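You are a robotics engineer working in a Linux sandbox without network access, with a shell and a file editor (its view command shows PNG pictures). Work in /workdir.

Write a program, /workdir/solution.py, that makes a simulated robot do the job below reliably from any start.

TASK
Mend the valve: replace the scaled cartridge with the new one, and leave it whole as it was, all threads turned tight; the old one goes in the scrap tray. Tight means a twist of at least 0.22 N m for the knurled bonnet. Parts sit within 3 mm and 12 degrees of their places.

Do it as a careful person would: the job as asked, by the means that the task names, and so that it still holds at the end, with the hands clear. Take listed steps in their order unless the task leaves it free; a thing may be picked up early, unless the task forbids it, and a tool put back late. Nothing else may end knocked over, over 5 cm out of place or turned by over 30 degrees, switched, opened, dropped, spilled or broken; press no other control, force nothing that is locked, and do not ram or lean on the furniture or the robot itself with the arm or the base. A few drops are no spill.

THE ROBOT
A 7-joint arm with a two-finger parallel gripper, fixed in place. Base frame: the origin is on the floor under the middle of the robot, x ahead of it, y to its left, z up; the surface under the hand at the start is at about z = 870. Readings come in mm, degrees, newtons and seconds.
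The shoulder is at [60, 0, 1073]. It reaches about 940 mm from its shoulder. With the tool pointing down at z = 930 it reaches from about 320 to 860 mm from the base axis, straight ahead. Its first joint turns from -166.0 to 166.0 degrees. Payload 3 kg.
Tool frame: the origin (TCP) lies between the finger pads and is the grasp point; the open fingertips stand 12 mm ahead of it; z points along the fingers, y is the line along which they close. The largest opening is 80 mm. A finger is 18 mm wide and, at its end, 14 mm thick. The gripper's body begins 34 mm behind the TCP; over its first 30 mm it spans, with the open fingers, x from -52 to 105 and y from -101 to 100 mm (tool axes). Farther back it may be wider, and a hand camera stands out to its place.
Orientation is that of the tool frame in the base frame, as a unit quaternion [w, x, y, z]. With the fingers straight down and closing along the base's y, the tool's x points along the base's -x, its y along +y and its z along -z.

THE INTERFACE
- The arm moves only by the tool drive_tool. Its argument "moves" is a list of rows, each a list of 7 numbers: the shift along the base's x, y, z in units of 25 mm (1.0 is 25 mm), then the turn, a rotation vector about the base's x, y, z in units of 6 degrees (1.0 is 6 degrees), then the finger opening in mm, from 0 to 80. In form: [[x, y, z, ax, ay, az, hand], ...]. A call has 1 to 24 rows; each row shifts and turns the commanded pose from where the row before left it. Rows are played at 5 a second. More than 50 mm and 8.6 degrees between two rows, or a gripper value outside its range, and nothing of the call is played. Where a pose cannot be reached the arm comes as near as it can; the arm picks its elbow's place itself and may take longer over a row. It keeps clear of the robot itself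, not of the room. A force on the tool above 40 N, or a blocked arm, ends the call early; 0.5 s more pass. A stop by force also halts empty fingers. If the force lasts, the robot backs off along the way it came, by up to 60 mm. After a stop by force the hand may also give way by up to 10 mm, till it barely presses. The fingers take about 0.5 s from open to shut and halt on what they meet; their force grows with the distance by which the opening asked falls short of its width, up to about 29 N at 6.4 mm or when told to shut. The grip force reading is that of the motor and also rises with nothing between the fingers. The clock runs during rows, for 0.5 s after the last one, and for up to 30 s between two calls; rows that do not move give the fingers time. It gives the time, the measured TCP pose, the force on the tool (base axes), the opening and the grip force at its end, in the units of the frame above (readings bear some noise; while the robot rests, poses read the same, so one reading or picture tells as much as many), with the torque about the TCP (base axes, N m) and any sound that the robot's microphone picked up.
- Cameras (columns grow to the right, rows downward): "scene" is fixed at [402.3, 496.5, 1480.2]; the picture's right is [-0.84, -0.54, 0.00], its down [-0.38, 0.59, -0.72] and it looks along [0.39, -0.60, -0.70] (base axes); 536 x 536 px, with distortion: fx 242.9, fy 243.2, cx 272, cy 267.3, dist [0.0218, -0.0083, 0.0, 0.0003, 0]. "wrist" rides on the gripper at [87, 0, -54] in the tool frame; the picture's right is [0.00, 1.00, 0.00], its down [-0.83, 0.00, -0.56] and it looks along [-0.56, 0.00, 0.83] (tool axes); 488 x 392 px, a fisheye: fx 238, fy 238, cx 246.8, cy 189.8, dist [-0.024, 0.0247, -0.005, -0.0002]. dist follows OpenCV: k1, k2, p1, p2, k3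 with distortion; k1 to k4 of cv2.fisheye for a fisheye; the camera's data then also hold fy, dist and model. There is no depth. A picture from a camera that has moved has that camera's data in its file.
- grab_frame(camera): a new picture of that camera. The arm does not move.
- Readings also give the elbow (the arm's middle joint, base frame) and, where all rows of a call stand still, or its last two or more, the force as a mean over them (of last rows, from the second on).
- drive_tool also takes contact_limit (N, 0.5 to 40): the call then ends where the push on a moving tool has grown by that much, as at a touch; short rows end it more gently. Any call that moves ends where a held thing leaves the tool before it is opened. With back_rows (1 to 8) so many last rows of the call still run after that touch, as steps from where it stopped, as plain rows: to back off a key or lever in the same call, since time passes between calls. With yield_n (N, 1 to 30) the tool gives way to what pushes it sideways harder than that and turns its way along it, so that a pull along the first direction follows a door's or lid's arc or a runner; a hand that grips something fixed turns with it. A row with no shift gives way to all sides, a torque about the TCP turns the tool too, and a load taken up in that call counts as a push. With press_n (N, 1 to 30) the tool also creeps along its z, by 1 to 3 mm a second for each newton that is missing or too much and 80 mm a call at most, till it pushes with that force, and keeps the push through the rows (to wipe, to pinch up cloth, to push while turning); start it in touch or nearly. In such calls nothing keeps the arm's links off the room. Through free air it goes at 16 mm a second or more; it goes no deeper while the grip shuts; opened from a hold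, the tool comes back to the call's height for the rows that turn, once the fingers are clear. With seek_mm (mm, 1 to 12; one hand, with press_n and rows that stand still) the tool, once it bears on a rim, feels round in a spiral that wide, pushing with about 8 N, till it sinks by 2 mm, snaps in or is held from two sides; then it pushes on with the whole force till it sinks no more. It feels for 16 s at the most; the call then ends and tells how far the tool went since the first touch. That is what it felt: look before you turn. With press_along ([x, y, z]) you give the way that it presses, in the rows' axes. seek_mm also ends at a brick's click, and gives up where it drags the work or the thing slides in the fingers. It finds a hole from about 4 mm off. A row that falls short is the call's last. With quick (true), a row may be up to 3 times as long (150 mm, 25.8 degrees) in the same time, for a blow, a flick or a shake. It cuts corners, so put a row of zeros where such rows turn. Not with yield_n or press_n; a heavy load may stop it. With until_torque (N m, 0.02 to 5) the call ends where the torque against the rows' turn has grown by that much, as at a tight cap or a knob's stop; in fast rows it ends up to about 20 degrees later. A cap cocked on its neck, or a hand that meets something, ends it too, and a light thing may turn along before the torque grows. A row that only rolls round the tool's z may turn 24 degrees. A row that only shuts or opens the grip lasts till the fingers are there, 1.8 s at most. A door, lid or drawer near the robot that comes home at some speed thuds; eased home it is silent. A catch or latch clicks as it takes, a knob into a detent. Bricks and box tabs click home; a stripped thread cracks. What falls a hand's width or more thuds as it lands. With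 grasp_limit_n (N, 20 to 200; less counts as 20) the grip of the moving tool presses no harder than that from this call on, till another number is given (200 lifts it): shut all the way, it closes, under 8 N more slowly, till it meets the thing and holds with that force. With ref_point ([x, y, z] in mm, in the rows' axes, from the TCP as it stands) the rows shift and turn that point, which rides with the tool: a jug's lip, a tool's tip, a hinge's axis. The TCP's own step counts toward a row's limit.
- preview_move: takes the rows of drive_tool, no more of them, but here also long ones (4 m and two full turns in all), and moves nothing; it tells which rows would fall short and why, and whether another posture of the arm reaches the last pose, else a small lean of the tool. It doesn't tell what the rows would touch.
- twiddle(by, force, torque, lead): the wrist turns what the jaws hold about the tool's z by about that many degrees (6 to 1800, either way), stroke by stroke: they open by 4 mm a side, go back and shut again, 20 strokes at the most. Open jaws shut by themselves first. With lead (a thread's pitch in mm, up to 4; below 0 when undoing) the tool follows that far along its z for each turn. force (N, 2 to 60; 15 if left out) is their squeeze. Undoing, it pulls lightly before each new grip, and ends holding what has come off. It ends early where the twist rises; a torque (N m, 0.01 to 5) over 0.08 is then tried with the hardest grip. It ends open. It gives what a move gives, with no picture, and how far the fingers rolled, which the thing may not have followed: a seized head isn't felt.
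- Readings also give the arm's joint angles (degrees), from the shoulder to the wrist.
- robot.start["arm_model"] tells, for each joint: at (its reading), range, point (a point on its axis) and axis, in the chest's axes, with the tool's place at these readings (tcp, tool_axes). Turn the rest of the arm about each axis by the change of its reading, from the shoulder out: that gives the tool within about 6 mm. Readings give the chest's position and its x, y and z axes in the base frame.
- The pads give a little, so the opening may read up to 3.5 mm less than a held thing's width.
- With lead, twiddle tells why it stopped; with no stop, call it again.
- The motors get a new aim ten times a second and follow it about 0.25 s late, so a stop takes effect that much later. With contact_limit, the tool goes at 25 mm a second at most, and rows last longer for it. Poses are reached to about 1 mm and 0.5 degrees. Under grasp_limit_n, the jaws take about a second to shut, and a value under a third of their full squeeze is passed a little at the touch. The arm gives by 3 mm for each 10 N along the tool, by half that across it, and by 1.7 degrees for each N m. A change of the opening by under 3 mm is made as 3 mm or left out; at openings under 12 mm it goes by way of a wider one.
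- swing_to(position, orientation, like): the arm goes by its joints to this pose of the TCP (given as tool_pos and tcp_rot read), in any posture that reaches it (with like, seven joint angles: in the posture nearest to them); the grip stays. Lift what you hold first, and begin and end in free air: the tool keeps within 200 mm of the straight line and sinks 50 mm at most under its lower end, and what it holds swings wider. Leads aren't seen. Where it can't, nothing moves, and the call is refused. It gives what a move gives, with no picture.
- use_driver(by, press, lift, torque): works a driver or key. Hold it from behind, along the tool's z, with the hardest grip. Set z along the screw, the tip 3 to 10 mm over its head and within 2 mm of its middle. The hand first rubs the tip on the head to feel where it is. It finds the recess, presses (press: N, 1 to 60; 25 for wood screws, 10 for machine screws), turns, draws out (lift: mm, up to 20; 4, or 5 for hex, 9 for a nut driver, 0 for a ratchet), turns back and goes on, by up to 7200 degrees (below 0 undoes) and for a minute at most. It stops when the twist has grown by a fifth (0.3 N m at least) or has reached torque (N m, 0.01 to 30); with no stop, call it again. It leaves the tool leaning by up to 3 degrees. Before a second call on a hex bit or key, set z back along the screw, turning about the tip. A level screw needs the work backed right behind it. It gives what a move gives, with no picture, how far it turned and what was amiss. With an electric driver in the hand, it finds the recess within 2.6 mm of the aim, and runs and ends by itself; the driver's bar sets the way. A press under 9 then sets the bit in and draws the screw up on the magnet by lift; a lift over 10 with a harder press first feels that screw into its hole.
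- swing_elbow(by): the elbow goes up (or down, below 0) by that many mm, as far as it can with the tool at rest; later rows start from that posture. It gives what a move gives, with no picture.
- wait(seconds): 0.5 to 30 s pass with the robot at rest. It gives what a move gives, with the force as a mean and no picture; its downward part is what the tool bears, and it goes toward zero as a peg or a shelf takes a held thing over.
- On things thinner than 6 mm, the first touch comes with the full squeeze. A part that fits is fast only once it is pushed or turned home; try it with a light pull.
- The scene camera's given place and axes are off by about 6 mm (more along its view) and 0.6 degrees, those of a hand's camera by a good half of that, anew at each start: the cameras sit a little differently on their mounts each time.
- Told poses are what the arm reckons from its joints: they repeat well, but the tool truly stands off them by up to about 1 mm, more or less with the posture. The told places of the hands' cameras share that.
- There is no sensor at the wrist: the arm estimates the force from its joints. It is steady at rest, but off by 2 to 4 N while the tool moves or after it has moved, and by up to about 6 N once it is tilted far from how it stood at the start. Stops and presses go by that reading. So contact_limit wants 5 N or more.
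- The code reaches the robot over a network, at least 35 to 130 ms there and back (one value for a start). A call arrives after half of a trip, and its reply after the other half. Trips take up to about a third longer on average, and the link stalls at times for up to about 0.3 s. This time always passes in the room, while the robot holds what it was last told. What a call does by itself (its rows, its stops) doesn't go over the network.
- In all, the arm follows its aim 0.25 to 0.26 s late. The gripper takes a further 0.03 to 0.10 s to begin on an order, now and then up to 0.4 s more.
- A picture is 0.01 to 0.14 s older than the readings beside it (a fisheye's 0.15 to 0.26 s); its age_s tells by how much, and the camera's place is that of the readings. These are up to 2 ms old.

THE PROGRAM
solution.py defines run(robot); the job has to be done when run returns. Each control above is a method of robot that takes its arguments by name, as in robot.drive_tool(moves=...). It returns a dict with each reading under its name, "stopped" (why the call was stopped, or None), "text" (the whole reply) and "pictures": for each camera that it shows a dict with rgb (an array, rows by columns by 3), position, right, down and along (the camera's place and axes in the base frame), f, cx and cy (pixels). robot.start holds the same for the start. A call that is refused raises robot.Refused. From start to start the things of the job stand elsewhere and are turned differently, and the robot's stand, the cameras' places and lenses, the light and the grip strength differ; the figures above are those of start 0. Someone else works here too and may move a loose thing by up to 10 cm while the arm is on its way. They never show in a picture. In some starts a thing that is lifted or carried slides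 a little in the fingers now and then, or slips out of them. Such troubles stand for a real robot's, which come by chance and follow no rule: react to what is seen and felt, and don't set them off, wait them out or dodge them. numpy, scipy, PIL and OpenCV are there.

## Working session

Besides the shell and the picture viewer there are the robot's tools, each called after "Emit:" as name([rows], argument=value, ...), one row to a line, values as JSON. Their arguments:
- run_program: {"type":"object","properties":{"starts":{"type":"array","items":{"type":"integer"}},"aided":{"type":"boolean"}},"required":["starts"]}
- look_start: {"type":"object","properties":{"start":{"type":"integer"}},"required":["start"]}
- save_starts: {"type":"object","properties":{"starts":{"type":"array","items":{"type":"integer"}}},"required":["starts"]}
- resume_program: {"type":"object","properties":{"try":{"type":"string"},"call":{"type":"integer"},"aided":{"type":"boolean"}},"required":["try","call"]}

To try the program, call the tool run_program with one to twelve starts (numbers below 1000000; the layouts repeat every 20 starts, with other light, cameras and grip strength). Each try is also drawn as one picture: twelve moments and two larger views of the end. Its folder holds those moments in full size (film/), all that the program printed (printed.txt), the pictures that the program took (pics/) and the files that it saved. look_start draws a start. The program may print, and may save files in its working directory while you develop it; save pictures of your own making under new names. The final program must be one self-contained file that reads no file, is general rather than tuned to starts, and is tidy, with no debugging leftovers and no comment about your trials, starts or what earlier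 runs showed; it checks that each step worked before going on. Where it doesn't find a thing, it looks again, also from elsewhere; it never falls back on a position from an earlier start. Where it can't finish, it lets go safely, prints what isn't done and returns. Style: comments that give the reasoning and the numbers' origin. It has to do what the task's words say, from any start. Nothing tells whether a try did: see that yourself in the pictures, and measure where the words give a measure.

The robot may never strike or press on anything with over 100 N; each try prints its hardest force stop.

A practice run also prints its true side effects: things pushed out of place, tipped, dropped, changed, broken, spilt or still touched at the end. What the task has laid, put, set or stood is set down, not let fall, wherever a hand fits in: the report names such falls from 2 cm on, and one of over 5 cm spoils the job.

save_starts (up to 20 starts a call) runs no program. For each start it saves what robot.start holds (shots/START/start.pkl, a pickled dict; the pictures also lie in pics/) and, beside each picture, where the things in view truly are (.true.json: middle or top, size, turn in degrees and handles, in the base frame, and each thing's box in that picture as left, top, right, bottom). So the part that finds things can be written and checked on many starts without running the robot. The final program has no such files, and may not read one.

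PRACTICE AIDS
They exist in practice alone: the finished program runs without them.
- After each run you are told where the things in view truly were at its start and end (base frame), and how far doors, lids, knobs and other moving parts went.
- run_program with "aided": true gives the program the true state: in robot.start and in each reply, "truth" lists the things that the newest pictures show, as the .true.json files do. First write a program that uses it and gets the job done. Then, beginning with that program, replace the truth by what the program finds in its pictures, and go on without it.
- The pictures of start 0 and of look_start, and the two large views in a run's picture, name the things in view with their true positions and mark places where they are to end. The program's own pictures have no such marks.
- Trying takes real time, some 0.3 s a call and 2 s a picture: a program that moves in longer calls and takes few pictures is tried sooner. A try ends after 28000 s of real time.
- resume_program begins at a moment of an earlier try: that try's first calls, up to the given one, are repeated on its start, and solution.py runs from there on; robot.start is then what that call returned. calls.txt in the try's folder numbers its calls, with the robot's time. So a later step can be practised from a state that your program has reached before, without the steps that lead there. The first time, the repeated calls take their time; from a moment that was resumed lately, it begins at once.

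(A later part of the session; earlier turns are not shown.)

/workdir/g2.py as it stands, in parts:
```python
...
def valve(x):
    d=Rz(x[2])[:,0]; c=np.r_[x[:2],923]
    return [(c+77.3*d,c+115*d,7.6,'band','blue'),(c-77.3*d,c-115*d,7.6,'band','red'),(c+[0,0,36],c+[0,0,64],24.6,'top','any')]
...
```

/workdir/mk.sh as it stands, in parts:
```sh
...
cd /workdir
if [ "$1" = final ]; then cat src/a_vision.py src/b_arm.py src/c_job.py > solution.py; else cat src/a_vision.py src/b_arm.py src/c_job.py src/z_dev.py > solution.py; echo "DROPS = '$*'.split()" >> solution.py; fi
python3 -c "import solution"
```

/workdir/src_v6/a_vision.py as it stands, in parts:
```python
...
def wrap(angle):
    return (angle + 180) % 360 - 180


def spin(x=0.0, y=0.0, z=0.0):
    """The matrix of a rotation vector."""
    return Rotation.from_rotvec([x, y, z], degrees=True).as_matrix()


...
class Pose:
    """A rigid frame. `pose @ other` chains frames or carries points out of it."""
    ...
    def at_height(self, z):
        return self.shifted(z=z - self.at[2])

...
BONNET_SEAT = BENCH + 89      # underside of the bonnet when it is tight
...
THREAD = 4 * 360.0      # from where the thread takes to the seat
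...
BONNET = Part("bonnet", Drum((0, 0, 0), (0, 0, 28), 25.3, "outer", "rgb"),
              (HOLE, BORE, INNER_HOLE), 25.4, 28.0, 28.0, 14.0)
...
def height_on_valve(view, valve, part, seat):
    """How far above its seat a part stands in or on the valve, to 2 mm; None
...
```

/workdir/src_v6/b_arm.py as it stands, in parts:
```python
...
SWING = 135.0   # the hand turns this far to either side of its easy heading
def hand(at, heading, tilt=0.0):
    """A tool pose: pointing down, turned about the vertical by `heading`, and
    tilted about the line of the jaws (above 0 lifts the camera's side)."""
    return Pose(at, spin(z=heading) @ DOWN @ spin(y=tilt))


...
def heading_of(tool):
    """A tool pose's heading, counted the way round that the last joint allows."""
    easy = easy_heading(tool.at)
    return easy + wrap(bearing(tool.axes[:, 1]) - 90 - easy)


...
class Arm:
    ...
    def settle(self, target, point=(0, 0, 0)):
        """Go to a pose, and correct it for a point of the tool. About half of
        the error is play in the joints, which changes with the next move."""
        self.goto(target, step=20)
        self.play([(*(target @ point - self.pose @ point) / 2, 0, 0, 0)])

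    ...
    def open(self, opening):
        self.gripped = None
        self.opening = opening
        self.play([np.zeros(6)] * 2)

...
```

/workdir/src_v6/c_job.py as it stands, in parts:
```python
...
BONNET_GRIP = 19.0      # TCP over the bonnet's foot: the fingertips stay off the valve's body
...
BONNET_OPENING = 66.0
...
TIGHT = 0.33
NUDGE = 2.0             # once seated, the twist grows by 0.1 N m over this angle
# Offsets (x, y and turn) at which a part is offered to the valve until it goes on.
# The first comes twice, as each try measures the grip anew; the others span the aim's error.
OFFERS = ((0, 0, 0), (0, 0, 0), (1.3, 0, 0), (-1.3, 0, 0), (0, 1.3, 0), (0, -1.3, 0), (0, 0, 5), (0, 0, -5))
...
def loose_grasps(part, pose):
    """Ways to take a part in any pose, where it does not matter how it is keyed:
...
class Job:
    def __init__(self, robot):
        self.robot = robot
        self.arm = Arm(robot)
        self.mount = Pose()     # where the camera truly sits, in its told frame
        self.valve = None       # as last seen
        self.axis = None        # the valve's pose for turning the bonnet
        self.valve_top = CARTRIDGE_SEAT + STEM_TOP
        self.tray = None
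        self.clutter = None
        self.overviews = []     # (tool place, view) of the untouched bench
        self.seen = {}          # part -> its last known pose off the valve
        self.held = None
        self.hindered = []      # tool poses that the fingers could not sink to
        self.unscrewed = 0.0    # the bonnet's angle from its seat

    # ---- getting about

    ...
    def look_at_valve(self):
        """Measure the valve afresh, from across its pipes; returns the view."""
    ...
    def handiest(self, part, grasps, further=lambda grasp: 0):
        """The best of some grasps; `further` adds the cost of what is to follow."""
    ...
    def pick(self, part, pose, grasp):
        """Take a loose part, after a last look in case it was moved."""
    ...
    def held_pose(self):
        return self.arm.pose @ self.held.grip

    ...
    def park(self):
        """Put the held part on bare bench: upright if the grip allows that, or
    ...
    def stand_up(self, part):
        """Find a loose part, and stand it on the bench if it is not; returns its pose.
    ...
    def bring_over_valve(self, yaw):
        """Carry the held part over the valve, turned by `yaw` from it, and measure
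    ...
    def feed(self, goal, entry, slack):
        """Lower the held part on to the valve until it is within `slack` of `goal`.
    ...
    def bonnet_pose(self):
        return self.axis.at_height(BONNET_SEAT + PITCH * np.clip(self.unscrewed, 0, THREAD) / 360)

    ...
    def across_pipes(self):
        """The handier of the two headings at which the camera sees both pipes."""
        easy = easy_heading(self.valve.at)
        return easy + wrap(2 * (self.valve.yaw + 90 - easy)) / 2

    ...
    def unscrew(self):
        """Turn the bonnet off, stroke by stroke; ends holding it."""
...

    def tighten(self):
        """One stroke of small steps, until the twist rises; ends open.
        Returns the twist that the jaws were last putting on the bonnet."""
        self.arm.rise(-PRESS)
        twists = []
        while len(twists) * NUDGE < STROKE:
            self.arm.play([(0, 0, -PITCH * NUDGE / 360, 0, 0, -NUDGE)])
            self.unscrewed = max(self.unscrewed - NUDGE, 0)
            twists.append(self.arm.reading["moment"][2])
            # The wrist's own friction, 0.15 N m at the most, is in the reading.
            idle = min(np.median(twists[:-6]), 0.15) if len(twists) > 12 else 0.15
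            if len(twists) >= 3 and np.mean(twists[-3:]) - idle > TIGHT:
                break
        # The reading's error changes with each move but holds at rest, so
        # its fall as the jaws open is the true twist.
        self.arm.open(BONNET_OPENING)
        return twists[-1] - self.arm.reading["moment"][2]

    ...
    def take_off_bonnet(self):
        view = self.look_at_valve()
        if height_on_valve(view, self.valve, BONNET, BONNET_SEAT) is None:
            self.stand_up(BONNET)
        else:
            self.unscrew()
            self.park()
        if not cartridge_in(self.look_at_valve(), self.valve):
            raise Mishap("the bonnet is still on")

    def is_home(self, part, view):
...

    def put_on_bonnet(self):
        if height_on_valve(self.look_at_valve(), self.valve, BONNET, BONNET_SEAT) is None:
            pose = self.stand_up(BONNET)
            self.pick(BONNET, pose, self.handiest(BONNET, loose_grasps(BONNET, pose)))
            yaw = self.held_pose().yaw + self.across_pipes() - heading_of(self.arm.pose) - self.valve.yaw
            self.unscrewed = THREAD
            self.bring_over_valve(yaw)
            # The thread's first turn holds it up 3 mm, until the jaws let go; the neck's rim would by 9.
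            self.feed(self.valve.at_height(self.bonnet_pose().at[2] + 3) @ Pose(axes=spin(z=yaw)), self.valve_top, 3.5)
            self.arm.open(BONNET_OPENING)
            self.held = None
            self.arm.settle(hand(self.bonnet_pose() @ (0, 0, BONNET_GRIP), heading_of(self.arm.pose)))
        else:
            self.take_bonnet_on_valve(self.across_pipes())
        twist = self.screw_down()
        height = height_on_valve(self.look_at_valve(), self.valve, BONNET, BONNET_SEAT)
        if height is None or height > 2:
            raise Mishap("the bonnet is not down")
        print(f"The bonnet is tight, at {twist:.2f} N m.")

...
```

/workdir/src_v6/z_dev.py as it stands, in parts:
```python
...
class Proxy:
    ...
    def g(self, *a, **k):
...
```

Emit:
run_program(starts=[240,241,242,243,244,245,246,247,248,249])

```text
start 240: the program ran to its end; ended at 382 s after 278 calls; force stops 0; side effects: none; picture: runs/046_start240/film.png
truly, at the start (base frame, mm): new cartridge middle [543.0, 295.0, 900.0], turned -101.0 degrees; knurled bonnet middle [655.0, 175.0, 973.0], turned -90.0 degrees; scaled cartridge middle [654.0, 175.0, 972.0], turned -90.0 degrees; tray top [659.0, 311.0, 874.0], turned -108.0 degrees; stone sample middle [571.0, -112.0, 878.0], turned -90.0 degrees; stone sample middle [570.0, 20.0, 878.0], turned -96.0 degrees; flood light head middle [808.0, -144.0, 1023.0], turned to 0.0 degrees (shut 0.0, open 60.0); shower valve middle [655.0, 175.0, 920.0], turned -90.0 degrees
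truly, at the end (base frame, mm): new cartridge middle [653.0, 176.0, 972.0], turned -89.0 degrees; knurled bonnet middle [655.0, 176.0, 973.0], turned -42.0 degrees; scaled cartridge middle [658.0, 311.0, 904.0], turned -120.0 degrees; tray top [659.0, 311.0, 874.0], turned -108.0 degrees; shower valve middle [655.0, 176.0, 920.0], turned -90.0 degrees; scrap tray middle [659.0, 311.0, 881.0], turned -108.0 degrees; canvas drop cloth middle [767.0, 395.0, 891.0], its own corners [[744.0, 403.0, 872.0], [822.0, 271.0, 871.0], [761.0, 345.0, 928.0], [662.0, 531.0, 872.0]], 17% lying open; stone sample middle [570.0, 20.0, 878.0], turned -96.0 degrees; flood light head middle [808.0, -144.0, 1023.0], turned to 0.0 degrees (shut 0.0, open 60.0); shower valve leaflet middle [973.0, 401.0, 1003.0], turned -92.0 degrees
truly, parts that move: flood light head turns from 0 (shut) to 60 (open) degrees: 0 at the start, 0 to 0 on the way, 0 at the end; island cabinet drawer slides from 0 (shut) to 400 (open) mm: 0 at the start, 0 to 0 on the way, 0 at the end; drawer cabinet drawer slides from 0 (shut) to 400 (open) mm: 0 at the start, 0 to 0 on the way, 0 at the end
The bonnet is tight, at 0.41 N m.
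The valve is mended.

start 241: the program ran to its end; ended at 339 s after 260 calls; force stops 0; side effects: none; picture: runs/046_start241/film.png
truly, at the start (base frame, mm): new cartridge middle [628.0, 366.0, 900.0], turned -61.0 degrees; knurled bonnet middle [605.0, 175.0, 973.0], turned -90.0 degrees; scaled cartridge middle [604.0, 175.0, 972.0], turned -90.0 degrees; tray top [504.0, 424.0, 874.0], turned -82.0 degrees; scrap tray middle [504.0, 424.0, 881.0], turned -82.0 degrees; shower valve middle [605.0, 175.0, 920.0], turned -90.0 degrees
truly, at the end (base frame, mm): new cartridge middle [602.0, 177.0, 972.0], turned -91.0 degrees; knurled bonnet middle [603.0, 176.0, 973.0], turned -46.0 degrees; scaled cartridge middle [502.0, 425.0, 904.0], turned -90.0 degrees; tray top [504.0, 424.0, 874.0], turned -82.0 degrees; shower valve middle [603.0, 176.0, 920.0], turned -90.0 degrees; canvas drop cloth middle [717.0, 395.0, 891.0], its own corners [[694.0, 403.0, 872.0], [772.0, 271.0, 871.0], [711.0, 345.0, 928.0], [612.0, 531.0, 872.0]], 17% lying open; stone sample middle [520.0, 20.0, 878.0], turned -96.0 degrees; scrap tray middle [504.0, 424.0, 881.0], turned -82.0 degrees; flood light head middle [758.0, -144.0, 1023.0], turned to 0.0 degrees (shut 0.0, open 60.0)
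truly, parts that move: flood light head turns from 0 (shut) to 60 (open) degrees: 0 at the start, 0 to 0 on the way, 0 at the end; island cabinet drawer slides from 0 (shut) to 400 (open) mm: 0 at the start, 0 to 0 on the way, 0 at the end; drawer cabinet drawer slides from 0 (shut) to 400 (open) mm: 0 at the start, 0 to 0 on the way, 0 at the end; flood light switch turns from 0 (shut) to 50 (open) degrees: -0 at the start, -0 to -0 on the way, -0 at the end
The bonnet is tight, at 0.64 N m.
The valve is mended.

start 242: the program ran to its end; ended at 342 s after 258 calls; force stops 0; side effects: none; picture: runs/046_start242/film.png
truly, at the start (base frame, mm): new cartridge middle [530.0, 326.0, 900.0], turned 5.0 degrees; knurled bonnet middle [605.0, 225.0, 973.0], turned -90.0 degrees; scaled cartridge middle [604.0, 225.0, 972.0], turned -90.0 degrees; tray top [508.0, 466.0, 874.0], turned -84.0 degrees; scrap tray middle [508.0, 466.0, 881.0], turned -84.0 degrees; shower valve middle [605.0, 225.0, 920.0], turned -90.0 degrees
truly, at the end (base frame, mm): new cartridge middle [603.0, 225.0, 972.0], turned -90.0 degrees; knurled bonnet middle [604.0, 225.0, 973.0], turned -2.0 degrees; scaled cartridge middle [505.0, 468.0, 904.0], turned -90.0 degrees; tray top [508.0, 466.0, 874.0], turned -84.0 degrees; shower valve middle [604.0, 225.0, 920.0], turned -90.0 degrees; canvas drop cloth middle [717.0, 445.0, 891.0], its own corners [[695.0, 453.0, 872.0], [773.0, 321.0, 871.0], [711.0, 394.0, 929.0], [612.0, 581.0, 872.0]], 17% lying open; stone sample middle [520.0, 69.0, 878.0], turned -96.0 degrees; scrap tray middle [508.0, 466.0, 881.0], turned -84.0 degrees; flood light head middle [758.0, -95.0, 1023.0], turned to 0.0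 degrees (shut 0.0, open 60.0); shower valve leaflet middle [938.0, 405.0, 1003.0], turned -93.0 degrees
truly, parts that move: flood light head turns from 0 (shut) to 60 (open) degrees: 0 at the start, 0 to 0 on the way, 0 at the end; island cabinet drawer slides from 0 (shut) to 400 (open) mm: 0 at the start, 0 to 0 on the way, 0 at the end; drawer cabinet drawer slides from 0 (shut) to 400 (open) mm: 0 at the start, 0 to 0 on the way, 0 at the end
The bonnet is tight, at 0.39 N m.
The valve is mended.

start 243: the program ran to its end; ended at 362 s after 260 calls; force stops 0; side effects: none; picture: runs/046_start243/film.png
truly, at the start (base frame, mm): new cartridge middle [475.0, 367.0, 900.0], turned 118.0 degrees; knurled bonnet middle [605.0, 225.0, 973.0], turned -90.0 degrees; scaled cartridge middle [604.0, 225.0, 972.0], turned -90.0 degrees; tray top [502.0, 505.0, 874.0], turned -84.0 degrees; shower valve middle [605.0, 225.0, 920.0], turned -90.0 degrees; stone sample middle [520.0, 69.0, 878.0], turned -96.0 degrees; stone sample middle [521.0, -62.0, 878.0], turned -90.0 degrees; flood light head middle [758.0, -95.0, 1023.0], turned to 0.0 degrees (shut 0.0, open 60.0)
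truly, at the end (base frame, mm): new cartridge middle [604.0, 225.0, 972.0], turned -91.0 degrees; knurled bonnet middle [605.0, 225.0, 973.0], turned -49.0 degrees; scaled cartridge middle [500.0, 505.0, 904.0], turned -90.0 degrees; tray top [502.0, 505.0, 874.0], turned -84.0 degrees; shower valve middle [605.0, 225.0, 920.0], turned -90.0 degrees; canvas drop cloth middle [717.0, 445.0, 891.0], its own corners [[695.0, 453.0, 872.0], [773.0, 321.0, 871.0], [711.0, 394.0, 928.0], [612.0, 581.0, 872.0]], 17% lying open; stone sample middle [520.0, 69.0, 878.0], turned -96.0 degrees; scrap tray middle [502.0, 505.0, 881.0], turned -84.0 degrees; shower valve leaflet middle [927.0, 409.0, 1003.0], turned -88.0 degrees; flood light head middle [758.0, -95.0, 1023.0], turned to 0.0 degrees (shut 0.0, open 60.0)
truly, parts that move: flood light head turns from 0 (shut) to 60 (open) degrees: 0 at the start, 0 to 0 on the way, 0 at the end; island cabinet drawer slides from 0 (shut) to 400 (open) mm: 0 at the start, 0 to 0 on the way, 0 at the end; drawer cabinet drawer slides from 0 (shut) to 400 (open) mm: 0 at the start, 0 to 0 on the way, 0 at the end; flood light switch turns from 0 (shut) to 50 (open) degrees: -0 at the start, -0 to -0 on the way, -0 at the end
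The bonnet is tight, at 0.46 N m.
The valve is mended.

start 244: the program ran to its end; ended at 354 s after 266 calls; force stops 0; side effects: none; picture: runs/046_start244/film.png
truly, at the start (base frame, mm): new cartridge middle [609.0, 330.0, 900.0], turned -98.0 degrees; knurled bonnet middle [655.0, 225.0, 973.0], turned -90.0 degrees; tray top [545.0, 439.0, 874.0], turned -91.0 degrees; stone sample middle [570.0, 70.0, 878.0], turned -96.0 degrees; stone sample middle [571.0, -62.0, 878.0], turned -90.0 degrees; shower valve middle [655.0, 225.0, 920.0], turned -90.0 degrees
truly, at the end (base frame, mm): new cartridge middle [654.0, 226.0, 972.0], turned -90.0 degrees; knurled bonnet middle [655.0, 226.0, 973.0], turned -75.0 degrees; scaled cartridge middle [544.0, 438.0, 904.0], turned -90.0 degrees; tray top [545.0, 439.0, 874.0], turned -91.0 degrees; shower valve middle [655.0, 226.0, 920.0], turned -90.0 degrees; canvas drop cloth middle [767.0, 445.0, 891.0], its own corners [[744.0, 453.0, 872.0], [822.0, 321.0, 871.0], [761.0, 395.0, 928.0], [662.0, 581.0, 872.0]], 17% lying open; scrap tray middle [545.0, 439.0, 881.0], turned -91.0 degrees; stone sample middle [570.0, 70.0, 878.0], turned -96.0 degrees; flood light head middle [808.0, -94.0, 1023.0], turned to 0.0 degrees (shut 0.0, open 60.0)
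truly, parts that move: flood light head turns from 0 (shut) to 60 (open) degrees: 0 at the start, 0 to 0 on the way, 0 at the end; island cabinet drawer slides from 0 (shut) to 400 (open) mm: 0 at the start, 0 to 0 on the way, 0 at the end; drawer cabinet drawer slides from 0 (shut) to 400 (open) mm: 0 at the start, 0 to 0 on the way, 0 at the end
The bonnet is tight, at 0.61 N m.
The valve is mended.

start 245: the program ran to its end; ended at 341 s after 261 calls; force stops 0; side effects: none; picture: runs/046_start245/film.png
truly, at the start (base frame, mm): new cartridge middle [531.0, 319.0, 900.0], turned -159.0 degrees; knurled bonnet middle [605.0, 225.0, 973.0], turned -90.0 degrees; scaled cartridge middle [604.0, 225.0, 972.0], turned -90.0 degrees; tray top [520.0, 462.0, 874.0], turned -112.0 degrees; shower valve middle [605.0, 225.0, 920.0], turned -90.0 degrees; stone sample middle [520.0, 69.0, 878.0], turned -96.0 degrees; scrap tray middle [520.0, 462.0, 881.0], turned -112.0 degrees; stone sample middle [521.0, -62.0, 878.0], turned -90.0 degrees; flood light head middle [758.0, -95.0, 1023.0], turned to 0.0 degrees (shut 0.0, open 60.0)
truly, at the end (base frame, mm): new cartridge middle [604.0, 226.0, 972.0], turned -90.0 degrees; knurled bonnet middle [605.0, 226.0, 973.0], turned -51.0 degrees; scaled cartridge middle [519.0, 462.0, 904.0], turned -90.0 degrees; tray top [520.0, 462.0, 874.0], turned -112.0 degrees; shower valve middle [605.0, 226.0, 920.0], turned -90.0 degrees; canvas drop cloth middle [717.0, 445.0, 891.0], its own corners [[695.0, 453.0, 872.0], [773.0, 321.0, 871.0], [711.0, 394.0, 928.0], [612.0, 581.0, 872.0]], 17% lying open; stone sample middle [520.0, 69.0, 878.0], turned -96.0 degrees; scrap tray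 middle [520.0, 462.0, 881.0], turned -112.0 degrees; flood light head middle [758.0, -95.0, 1023.0], turned to 0.0 degrees (shut 0.0, open 60.0)
truly, parts that move: flood light head turns from 0 (shut) to 60 (open) degrees: 0 at the start, 0 to 0 on the way, 0 at the end; island cabinet drawer slides from 0 (shut) to 400 (open) mm: 0 at the start, 0 to 0 on the way, 0 at the end; drawer cabinet drawer slides from 0 (shut) to 400 (open) mm: 0 at the start, 0 to 0 on the way, 0 at the end
The bonnet is tight, at 0.72 N m.
The valve is mended.

start 246: the program ran to its end; ended at 390 s after 294 calls; force stops 0; side effects: none; picture: runs/046_start246/film.png
truly, at the start (base frame, mm): new cartridge middle [687.0, 312.0, 900.0], turned 139.0 degrees; knurled bonnet middle [705.0, 225.0, 973.0], turned -90.0 degrees; tray top [621.0, 493.0, 874.0], turned -106.0 degrees; stone sample middle [620.0, 69.0, 878.0], turned -96.0 degrees; stone sample middle [621.0, -62.0, 878.0], turned -90.0 degrees; shower valve middle [705.0, 225.0, 920.0], turned -90.0 degrees
truly, at the end (base frame, mm): new cartridge middle [703.0, 226.0, 972.0], turned -91.0 degrees; knurled bonnet middle [704.0, 226.0, 973.0], turned -24.0 degrees; scaled cartridge middle [620.0, 493.0, 904.0], turned -90.0 degrees; tray top [621.0, 493.0, 874.0], turned -106.0 degrees; shower valve middle [704.0, 226.0, 920.0], turned -91.0 degrees; stone sample middle [620.0, 69.0, 878.0], turned -96.0 degrees; canvas drop cloth middle [817.0, 445.0, 891.0], its own corners [[795.0, 453.0, 872.0], [873.0, 321.0, 871.0], [811.0, 394.0, 928.0], [712.0, 581.0, 872.0]], 17% lying open; scrap tray middle [621.0, 493.0, 881.0], turned -106.0 degrees; shower valve leaflet middle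 [1003.0, 420.0, 1003.0], turned -89.0 degrees; flood light head middle [858.0, -95.0, 1023.0], turned to 0.0 degrees (shut 0.0, open 60.0)
truly, parts that move: flood light head turns from 0 (shut) to 60 (open) degrees: 0 at the start, 0 to 0 on the way, 0 at the end; island cabinet drawer slides from 0 (shut) to 400 (open) mm: 0 at the start, 0 to 0 on the way, 0 at the end; drawer cabinet drawer slides from 0 (shut) to 400 (open) mm: 0 at the start, 0 to 0 on the way, 0 at the end
The bonnet is tight, at 0.79 N m.
The valve is mended.

start 247: the program ran to its end; ended at 379 s after 285 calls; force stops 0; side effects: none; picture: runs/046_start247/film.png
truly, at the start (base frame, mm): new cartridge middle [501.0, 280.0, 900.0], turned -85.0 degrees; knurled bonnet middle [605.0, 175.0, 973.0], turned -90.0 degrees; scaled cartridge middle [604.0, 175.0, 972.0], turned -90.0 degrees; tray top [496.0, 404.0, 874.0], turned -92.0 degrees; shower valve middle [605.0, 175.0, 920.0], turned -90.0 degrees; scrap tray middle [496.0, 404.0, 881.0], turned -92.0 degrees; stone sample middle [520.0, 19.0, 878.0], turned -96.0 degrees; canvas drop cloth middle [717.0, 395.0, 891.0], its own corners [[695.0, 403.0, 872.0], [773.0, 271.0, 871.0], [711.0, 344.0, 928.0], [612.0, 531.0, 872.0]], 17% lying open; stone sample middle [521.0, -112.0, 878.0], turned -90.0 degrees
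truly, at the end (base frame, mm): new cartridge middle [603.0, 171.0, 972.0], turned -93.0 degrees; knurled bonnet middle [604.0, 171.0, 973.0], turned -48.0 degrees; scaled cartridge middle [496.0, 404.0, 904.0], turned -91.0 degrees; tray top [497.0, 404.0, 874.0], turned -92.0 degrees; shower valve middle [604.0, 171.0, 920.0], turned -92.0 degrees; canvas drop cloth middle [717.0, 395.0, 891.0], its own corners [[695.0, 403.0, 872.0], [773.0, 271.0, 871.0], [711.0, 344.0, 928.0], [612.0, 531.0, 872.0]], 17% lying open; stone sample middle [520.0, 19.0, 878.0], turned -96.0 degrees; scrap tray middle [497.0, 404.0, 881.0], turned -92.0 degrees; shower valve leaflet middle [902.0, 396.0, 1003.0], turned -91.0 degrees; flood light head middle [758.0, -145.0, 1023.0], turned to 0.0 degrees (shut 0.0, open 60.0)
truly, parts that move: flood light head turns from 0 (shut) to 60 (open) degrees: 0 at the start, 0 to 0 on the way, 0 at the end; island cabinet drawer slides from 0 (shut) to 400 (open) mm: 0 at the start, 0 to 0 on the way, 0 at the end; drawer cabinet drawer slides from 0 (shut) to 400 (open) mm: 0 at the start, 0 to 0 on the way, 0 at the end; flood light switch turns from 0 (shut) to 50 (open) degrees: -0 at the start, -0 to -0 on the way, -0 at the end
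The bonnet is tight, at 0.42 N m.
The valve is mended.

start 248: the program ran to its end; ended at 400 s after 286 calls; force stops 0; side effects: none; picture: runs/046_start248/film.png
truly, at the start (base frame, mm): new cartridge middle [466.0, 183.0, 900.0], turned -112.0 degrees; knurled bonnet middle [605.0, 75.0, 973.0], turned -90.0 degrees; scaled cartridge middle [604.0, 75.0, 972.0], turned -90.0 degrees; tray top [516.0, 293.0, 874.0], turned -99.0 degrees; scrap tray middle [516.0, 293.0, 881.0], turned -99.0 degrees; shower valve middle [605.0, 75.0, 920.0], turned -90.0 degrees; stone sample middle [520.0, -81.0, 878.0], turned -96.0 degrees
truly, at the end (base frame, mm): new cartridge middle [603.0, 75.0, 972.0], turned -90.0 degrees; knurled bonnet middle [604.0, 75.0, 973.0], turned -39.0 degrees; scaled cartridge middle [515.0, 293.0, 904.0], turned -105.0 degrees; tray top [516.0, 293.0, 874.0], turned -99.0 degrees; shower valve middle [604.0, 75.0, 920.0], turned -90.0 degrees; canvas drop cloth middle [717.0, 295.0, 891.0], its own corners [[695.0, 303.0, 872.0], [773.0, 171.0, 871.0], [711.0, 244.0, 928.0], [612.0, 431.0, 872.0]], 17% lying open; scrap tray middle [516.0, 293.0, 881.0], turned -99.0 degrees; stone sample middle [520.0, -81.0, 878.0], turned -96.0 degrees; flood light head middle [758.0, -245.0, 1023.0], turned to 0.0 degrees (shut 0.0, open 60.0)
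truly, parts that move: flood light head turns from 0 (shut) to 60 (open) degrees: 0 at the start, 0 to 0 on the way, 0 at the end; island cabinet drawer slides from 0 (shut) to 400 (open) mm: 0 at the start, 0 to 0 on the way, 0 at the end; drawer cabinet drawer slides from 0 (shut) to 400 (open) mm: 0 at the start, 0 to 0 on the way, 0 at the end
The bonnet is tight, at 0.78 N m.
The valve is mended.

start 249: the program ran to its end; ended at 423 s after 310 calls; force stops 0; side effects: none; picture: runs/046_start249/film.png
truly, at the start (base frame, mm): new cartridge middle [461.0, 286.0, 900.0], turned 35.0 degrees; knurled bonnet middle [555.0, 175.0, 973.0], turned -90.0 degrees; scaled cartridge middle [554.0, 175.0, 972.0], turned -90.0 degrees; tray top [471.0, 421.0, 874.0], turned -82.0 degrees; shower valve middle [555.0, 175.0, 920.0], turned -90.0 degrees; stone sample middle [470.0, 19.0, 878.0], turned -96.0 degrees; scrap tray middle [471.0, 421.0, 881.0], turned -82.0 degrees
truly, at the end (base frame, mm): new cartridge middle [555.0, 176.0, 972.0], turned -91.0 degrees; knurled bonnet middle [556.0, 176.0, 973.0], turned -73.0 degrees; scaled cartridge middle [471.0, 421.0, 904.0], turned -90.0 degrees; tray top [471.0, 421.0, 874.0], turned -82.0 degrees; shower valve middle [556.0, 176.0, 920.0], turned -90.0 degrees; canvas drop cloth middle [667.0, 395.0, 891.0], its own corners [[645.0, 403.0, 872.0], [723.0, 271.0, 871.0], [661.0, 344.0, 928.0], [562.0, 531.0, 872.0]], 17% lying open; stone sample middle [470.0, 19.0, 878.0], turned -96.0 degrees; scrap tray middle [471.0, 421.0, 881.0], turned -82.0 degrees; shower valve leaflet middle [881.0, 360.0, 1003.0], turned -84.0 degrees; flood light head middle [708.0, -145.0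, 1023.0], turned to 0.0 degrees (shut 0.0, open 60.0)
truly, parts that move: flood light head turns from 0 (shut) to 60 (open) degrees: 0 at the start, 0 to 0 on the way, 0 at the end; island cabinet drawer slides from 0 (shut) to 400 (open) mm: 0 at the start, 0 to 0 on the way, 0 at the end; drawer cabinet drawer slides from 0 (shut) to 400 (open) mm: 0 at the start, 0 to 0 on the way, 0 at the end
Trouble: the part slipped out of the fingers.
The bonnet is tight, at 0.68 N m.
The valve is mended.
```

```bash
cd /workdir && python3 - <<'EOF'
p='src/c_job.py'
s=open(p).read()
def rep(old,new):
    global s
    assert s.count(old)==1, old
    s=s.replace(old,new)
rep('''        self.unscrewed = 0.0    # the bonnet's angle from its seat
''','''        self.unscrewed = 0.0    # the bonnet's angle from its seat
        self.parked_yaw = 0.0   # of the bonnet on the bench; on its seat it had the valve's
''')
rep('''NUDGE = 2.0             # once seated, the twist grows by 0.1 N m over this angle
''','''NUDGE = 2.0             # once seated, the twist grows by 0.1 N m over this angle
SNUG = 10.0             # so the bonnet is tight about this far past the thread's whole turns
''')
rep('''            self.unscrew()
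            self.park()
''','''            self.unscrew()
            in_hand = self.valve.yaw + self.unscrewed - heading_of(self.arm.pose)
            self.park()
            self.parked_yaw = in_hand + heading_of(self.arm.pose)
''')
rep('''    def put_on_bonnet(self):
        if height_on_valve(self.look_at_valve(), self.valve, BONNET, BONNET_SEAT) is None:
            pose = self.stand_up(BONNET)
            self.pick(BONNET, pose, self.handiest(BONNET, loose_grasps(BONNET, pose)))
            yaw = self.held_pose().yaw + self.across_pipes() - heading_of(self.arm.pose) - self.valve.yaw
            self.unscrewed = THREAD
            self.bring_over_valve(yaw)
            # The thread's first turn holds it up 3 mm, until the jaws let go; the neck's rim would by 9.
            self.feed(self.valve.at_height(self.bonnet_pose().at[2] + 3) @ Pose(axes=spin(z=yaw)), self.valve_top, 3.5)
            self.arm.open(BONNET_OPENING)
            self.held = None
            self.arm.settle(hand(self.bonnet_pose() @ (0, 0, BONNET_GRIP), heading_of(self.arm.pose)))
        else:
''','''    def put_on_bonnet(self):
        if height_on_valve(self.look_at_valve(), self.valve, BONNET, BONNET_SEAT) is None:
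            self.start_thread()
        else:
''')
rep('''    def tighten(self):
''','''    def start_thread(self):
        """Fetch the bonnet and set it on its thread; ends with the open jaws round it.

        The thread takes wherever the bonnet is let go, so it is put on at the
        angle from which it will end turned as it was.
        """
        pose = self.stand_up(BONNET) @ Pose(axes=spin(z=self.parked_yaw))

        def astray(tool):
            """How far off that angle a grasp leaves it, with the hand across the pipes."""
            return wrap(pose.yaw + self.across_pipes() - heading_of(tool) - self.valve.yaw - SNUG)

        self.pick(BONNET, pose, self.handiest(BONNET, loose_grasps(BONNET, pose), lambda g: abs(astray(g.tool)) / 10))
        off = astray(self.arm.pose)
        self.unscrewed = THREAD
        self.bring_over_valve(SNUG + off)
        off -= np.clip(off, 90 - SWING, SWING - 90)     # what the wrist always has to spare there
        # The thread's first turn holds it up 3 mm, until the jaws let go; the neck's rim would by 9.
        goal = self.valve.at_height(self.bonnet_pose().at[2] + 3) @ Pose(axes=spin(z=SNUG + off))
        self.feed(goal, self.valve_top, 3.5)
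        self.arm.open(BONNET_OPENING)
        self.held = None
        self.arm.settle(hand(self.bonnet_pose() @ (0, 0, BONNET_GRIP), heading_of(self.arm.pose)))

    def tighten(self):
''')
open(p,'w').write(s)
EOF
awk 'length>120{print FILENAME": "FNR}' src/a_vision.py src/b_arm.py src/c_job.py; ./mk.sh
```

```text
(no output)
```

Emit:
run_program(starts=[2,6,8,16,18,19], aided=true)

```text
start 2: the program ran to its end; ended at 359 s after 271 calls; force stops 0; side effects: none; picture: runs/047_start2/film.png
truly, at the start (base frame, mm): new cartridge middle [530.0, 326.0, 900.0], turned 5.0 degrees; knurled bonnet middle [605.0, 225.0, 973.0], turned -90.0 degrees; scaled cartridge middle [604.0, 225.0, 972.0], turned -90.0 degrees; tray top [508.0, 466.0, 874.0], turned -84.0 degrees
truly, at the end (base frame, mm): new cartridge middle [605.0, 226.0, 972.0], turned -90.0 degrees; knurled bonnet middle [606.0, 226.0, 973.0], turned -104.0 degrees; scaled cartridge middle [507.0, 467.0, 904.0], turned -90.0 degrees; tray top [508.0, 466.0, 874.0], turned -84.0 degrees; shower valve middle [606.0, 226.0, 920.0], turned -90.0 degrees; canvas drop cloth middle [717.0, 445.0, 891.0], its own corners [[695.0, 453.0, 872.0], [773.0, 321.0, 871.0], [711.0, 394.0, 928.0], [612.0, 581.0, 872.0]], 17% lying open; stone sample middle [520.0, 69.0, 878.0], turned -96.0 degrees; scrap tray middle [508.0, 466.0, 881.0], turned -84.0 degrees; flood light head middle [758.0, -95.0, 1023.0], turned to 0.0 degrees (shut 0.0, open 60.0); shower valve leaflet middle [938.0, 405.0, 1003.0], turned -93.0 degrees
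truly, parts that move: flood light head turns from 0 (shut) to 60 (open) degrees: 0 at the start, 0 to 0 on the way, 0 at the end; island cabinet drawer slides from 0 (shut) to 400 (open) mm: 0 at the start, 0 to 0 on the way, 0 at the end; drawer cabinet drawer slides from 0 (shut) to 400 (open) mm: 0 at the start, 0 to 0 on the way, 0 at the end
The bonnet is tight, at 0.82 N m.
The valve is mended.

start 6: the program ran to its end; ended at 390 s after 278 calls; force stops 0; side effects: none; picture: runs/047_start6/film.png
truly, at the start (base frame, mm): new cartridge middle [687.0, 312.0, 900.0], turned 139.0 degrees; knurled bonnet middle [705.0, 225.0, 973.0], turned -90.0 degrees; scaled cartridge middle [704.0, 225.0, 972.0], turned -90.0 degrees; tray top [621.0, 493.0, 874.0], turned -106.0 degrees; scrap tray middle [621.0, 493.0, 881.0], turned -106.0 degrees; shower valve middle [705.0, 225.0, 920.0], turned -90.0 degrees
truly, at the end (base frame, mm): new cartridge middle [705.0, 225.0, 972.0], turned -89.0 degrees; knurled bonnet middle [706.0, 225.0, 973.0], turned -89.0 degrees; scaled cartridge middle [620.0, 494.0, 904.0], turned -90.0 degrees; tray top [621.0, 493.0, 874.0], turned -106.0 degrees; shower valve middle [706.0, 225.0, 920.0], turned -91.0 degrees; stone sample middle [620.0, 69.0, 878.0], turned -96.0 degrees; canvas drop cloth middle [817.0, 445.0, 891.0], its own corners [[795.0, 453.0, 872.0], [873.0, 321.0, 871.0], [811.0, 394.0, 928.0], [712.0, 581.0, 872.0]], 17% lying open; scrap tray middle [621.0, 493.0, 881.0], turned -106.0 degrees; shower valve leaflet middle [1003.0, 420.0, 1003.0], turned -89.0 degrees; flood light head middle [858.0, -95.0, 1023.0], turned to 0.0 degrees (shut 0.0, open 60.0)
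truly, parts that move: flood light head turns from 0 (shut) to 60 (open) degrees: 0 at the start, 0 to 0 on the way, 0 at the end; island cabinet drawer slides from 0 (shut) to 400 (open) mm: 0 at the start, 0 to 0 on the way, 0 at the end; drawer cabinet drawer slides from 0 (shut) to 400 (open) mm: 0 at the start, 0 to 0 on the way, 0 at the end
The bonnet is tight, at 0.61 N m.
The valve is mended.

start 8: the program ran to its end; ended at 410 s after 279 calls; force stops 0; side effects: none; picture: runs/047_start8/film.png
truly, at the start (base frame, mm): new cartridge middle [466.0, 183.0, 900.0], turned -112.0 degrees; knurled bonnet middle [605.0, 75.0, 973.0], turned -90.0 degrees; scaled cartridge middle [604.0, 75.0, 972.0], turned -90.0 degrees; tray top [516.0, 293.0, 874.0], turned -99.0 degrees; stone sample middle [520.0, -80.0, 878.0], turned -96.0 degrees; stone sample middle [521.0, -212.0, 878.0], turned -90.0 degrees; shower valve middle [605.0, 75.0, 920.0], turned -90.0 degrees; flood light head middle [758.0, -244.0, 1023.0], turned to 0.0 degrees (shut 0.0, open 60.0)
truly, at the end (base frame, mm): new cartridge middle [603.0, 76.0, 972.0], turned -90.0 degrees; knurled bonnet middle [605.0, 76.0, 973.0], turned -82.0 degrees; scaled cartridge middle [515.0, 293.0, 904.0], turned -105.0 degrees; tray top [516.0, 293.0, 874.0], turned -99.0 degrees; shower valve middle [605.0, 76.0, 920.0], turned -90.0 degrees; canvas drop cloth middle [717.0, 295.0, 891.0], its own corners [[694.0, 303.0, 872.0], [772.0, 171.0, 871.0], [711.0, 245.0, 928.0], [612.0, 431.0, 872.0]], 17% lying open; scrap tray middle [516.0, 293.0, 881.0], turned -99.0 degrees; stone sample middle [520.0, -80.0, 878.0], turned -96.0 degrees; flood light head middle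 [758.0, -244.0, 1023.0], turned to 0.0 degrees (shut 0.0, open 60.0)
truly, parts that move: flood light head turns from 0 (shut) to 60 (open) degrees: 0 at the start, 0 to 0 on the way, 0 at the end; island cabinet drawer slides from 0 (shut) to 400 (open) mm: 0 at the start, 0 to 0 on the way, 0 at the end; drawer cabinet drawer slides from 0 (shut) to 400 (open) mm: 0 at the start, 0 to 0 on the way, 0 at the end; flood light switch turns from 0 (shut) to 50 (open) degrees: -0 at the start, -0 to -0 on the way, -0 at the end
The bonnet is tight, at 0.54 N m.
The valve is mended.

start 16: the program ran to its end; ended at 362 s after 278 calls; force stops 0; side effects: none; picture: runs/047_start16/film.png
truly, at the start (base frame, mm): new cartridge middle [403.0, 337.0, 900.0], turned -95.0 degrees; knurled bonnet middle [555.0, 175.0, 973.0], turned -90.0 degrees; scaled cartridge middle [554.0, 175.0, 972.0], turned -90.0 degrees; tray top [505.0, 370.0, 874.0], turned -90.0 degrees; stone sample middle [470.0, 19.0, 878.0], turned -96.0 degrees; stone sample middle [471.0, -112.0, 878.0], turned -90.0 degrees; shower valve middle [555.0, 175.0, 920.0], turned -90.0 degrees; flood light head middle [708.0, -145.0, 1023.0], turned to 0.0 degrees (shut 0.0, open 60.0)
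truly, at the end (base frame, mm): new cartridge middle [554.0, 175.0, 972.0], turned -90.0 degrees; knurled bonnet middle [556.0, 175.0, 973.0], turned -88.0 degrees; scaled cartridge middle [504.0, 371.0, 904.0], turned -90.0 degrees; tray top [505.0, 370.0, 874.0], turned -90.0 degrees; shower valve middle [556.0, 175.0, 920.0], turned -90.0 degrees; scrap tray middle [505.0, 370.0, 881.0], turned -90.0 degrees; canvas drop cloth middle [667.0, 395.0, 891.0], its own corners [[645.0, 403.0, 872.0], [723.0, 271.0, 871.0], [661.0, 344.0, 928.0], [562.0, 531.0, 872.0]], 17% lying open; stone sample middle [470.0, 19.0, 878.0], turned -96.0 degrees; flood light head middle [708.0, -145.0, 1023.0], turned to 0.0 degrees (shut 0.0, open 60.0)
truly, parts that move: flood light head turns from 0 (shut) to 60 (open) degrees: 0 at the start, 0 to 0 on the way, 0 at the end; island cabinet drawer slides from 0 (shut) to 400 (open) mm: 0 at the start, 0 to 0 on the way, 0 at the end; drawer cabinet drawer slides from 0 (shut) to 400 (open) mm: 0 at the start, 0 to 0 on the way, 0 at the end; flood light switch turns from 0 (shut) to 50 (open) degrees: -0 at the start, -0 to -0 on the way, -0 at the end
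Trouble: the part slipped out of the fingers.
The bonnet is tight, at 0.46 N m.
The valve is mended.

start 18: the program ran to its end; ended at 397 s after 315 calls; force stops 0; side effects: none; picture: runs/047_start18/film.png
truly, at the start (base frame, mm): new cartridge middle [654.0, 309.0, 900.0], turned -55.0 degrees; knurled bonnet middle [655.0, 125.0, 973.0], turned -90.0 degrees; scaled cartridge middle [654.0, 125.0, 972.0], turned -90.0 degrees; tray top [558.0, 405.0, 874.0], turned -85.0 degrees; shower valve middle [655.0, 125.0, 920.0], turned -90.0 degrees; stone sample middle [570.0, -31.0, 878.0], turned -96.0 degrees; scrap tray middle [558.0, 405.0, 881.0], turned -85.0 degrees; stone sample middle [571.0, -162.0, 878.0], turned -90.0 degrees; canvas drop cloth middle [767.0, 345.0, 891.0], its own corners [[745.0, 353.0, 872.0], [823.0, 221.0, 871.0], [761.0, 294.0, 928.0], [662.0, 481.0, 872.0]], 17% lying open
truly, at the end (base frame, mm): new cartridge middle [653.0, 126.0, 972.0], turned -89.0 degrees; knurled bonnet middle [655.0, 126.0, 973.0], turned -53.0 degrees; scaled cartridge middle [558.0, 405.0, 904.0], turned -90.0 degrees; tray top [558.0, 405.0, 874.0], turned -85.0 degrees; shower valve middle [655.0, 126.0, 920.0], turned -90.0 degrees; canvas drop cloth middle [767.0, 345.0, 891.0], its own corners [[745.0, 353.0, 872.0], [823.0, 221.0, 871.0], [761.0, 294.0, 928.0], [662.0, 481.0, 872.0]], 17% lying open; stone sample middle [570.0, -31.0, 878.0], turned -96.0 degrees; scrap tray middle [558.0, 405.0, 881.0], turned -85.0 degrees; flood light head middle [808.0, -195.0, 1023.0], turned to 0.0 degrees (shut 0.0, open 60.0); shower valve leaflet middle [981.0, 324.0, 1003.0], turned -83.0 degrees
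truly, parts that move: flood light head turns from 0 (shut) to 60 (open) degrees: 0 at the start, 0 to 0 on the way, 0 at the end; island cabinet drawer slides from 0 (shut) to 400 (open) mm: 0 at the start, 0 to 0 on the way, 0 at the end; drawer cabinet drawer slides from 0 (shut) to 400 (open) mm: 0 at the start, 0 to 0 on the way, 0 at the end; flood light switch turns from 0 (shut) to 50 (open) degrees: -0 at the start, -0 to -0 on the way, -0 at the end
Trouble: the part slipped out of the fingers.
The bonnet is tight, at 0.67 N m.
The valve is mended.

start 19: the program ran to its end; ended at 372 s after 266 calls; force stops 0; side effects: none; picture: runs/047_start19/film.png
truly, at the start (base frame, mm): new cartridge middle [567.0, 228.0, 900.0], turned -169.0 degrees; knurled bonnet middle [655.0, 125.0, 973.0], turned -90.0 degrees; scaled cartridge middle [654.0, 125.0, 972.0], turned -90.0 degrees; tray top [575.0, 390.0, 874.0], turned -79.0 degrees
truly, at the end (base frame, mm): new cartridge middle [655.0, 126.0, 972.0], turned -90.0 degrees; knurled bonnet middle [656.0, 126.0, 973.0], turned -89.0 degrees; scaled cartridge middle [573.0, 389.0, 904.0], turned -90.0 degrees; tray top [575.0, 390.0, 874.0], turned -79.0 degrees; shower valve middle [656.0, 126.0, 920.0], turned -90.0 degrees; canvas drop cloth middle [767.0, 345.0, 891.0], its own corners [[745.0, 353.0, 872.0], [823.0, 221.0, 871.0], [761.0, 294.0, 928.0], [662.0, 481.0, 872.0]], 17% lying open; stone sample middle [570.0, -31.0, 878.0], turned -96.0 degrees; scrap tray middle [575.0, 390.0, 881.0], turned -79.0 degrees; flood light head middle [808.0, -195.0, 1023.0], turned to 0.0 degrees (shut 0.0, open 60.0); shower valve leaflet middle [986.0, 305.0, 1003.0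], turned -91.0 degrees
truly, parts that move: flood light head turns from 0 (shut) to 60 (open) degrees: 0 at the start, 0 to 0 on the way, 0 at the end; island cabinet drawer slides from 0 (shut) to 400 (open) mm: 0 at the start, 0 to 0 on the way, 0 at the end; drawer cabinet drawer slides from 0 (shut) to 400 (open) mm: 0 at the start, 0 to 0 on the way, 0 at the end
The bonnet is tight, at 0.43 N m.
The valve is mended.
```

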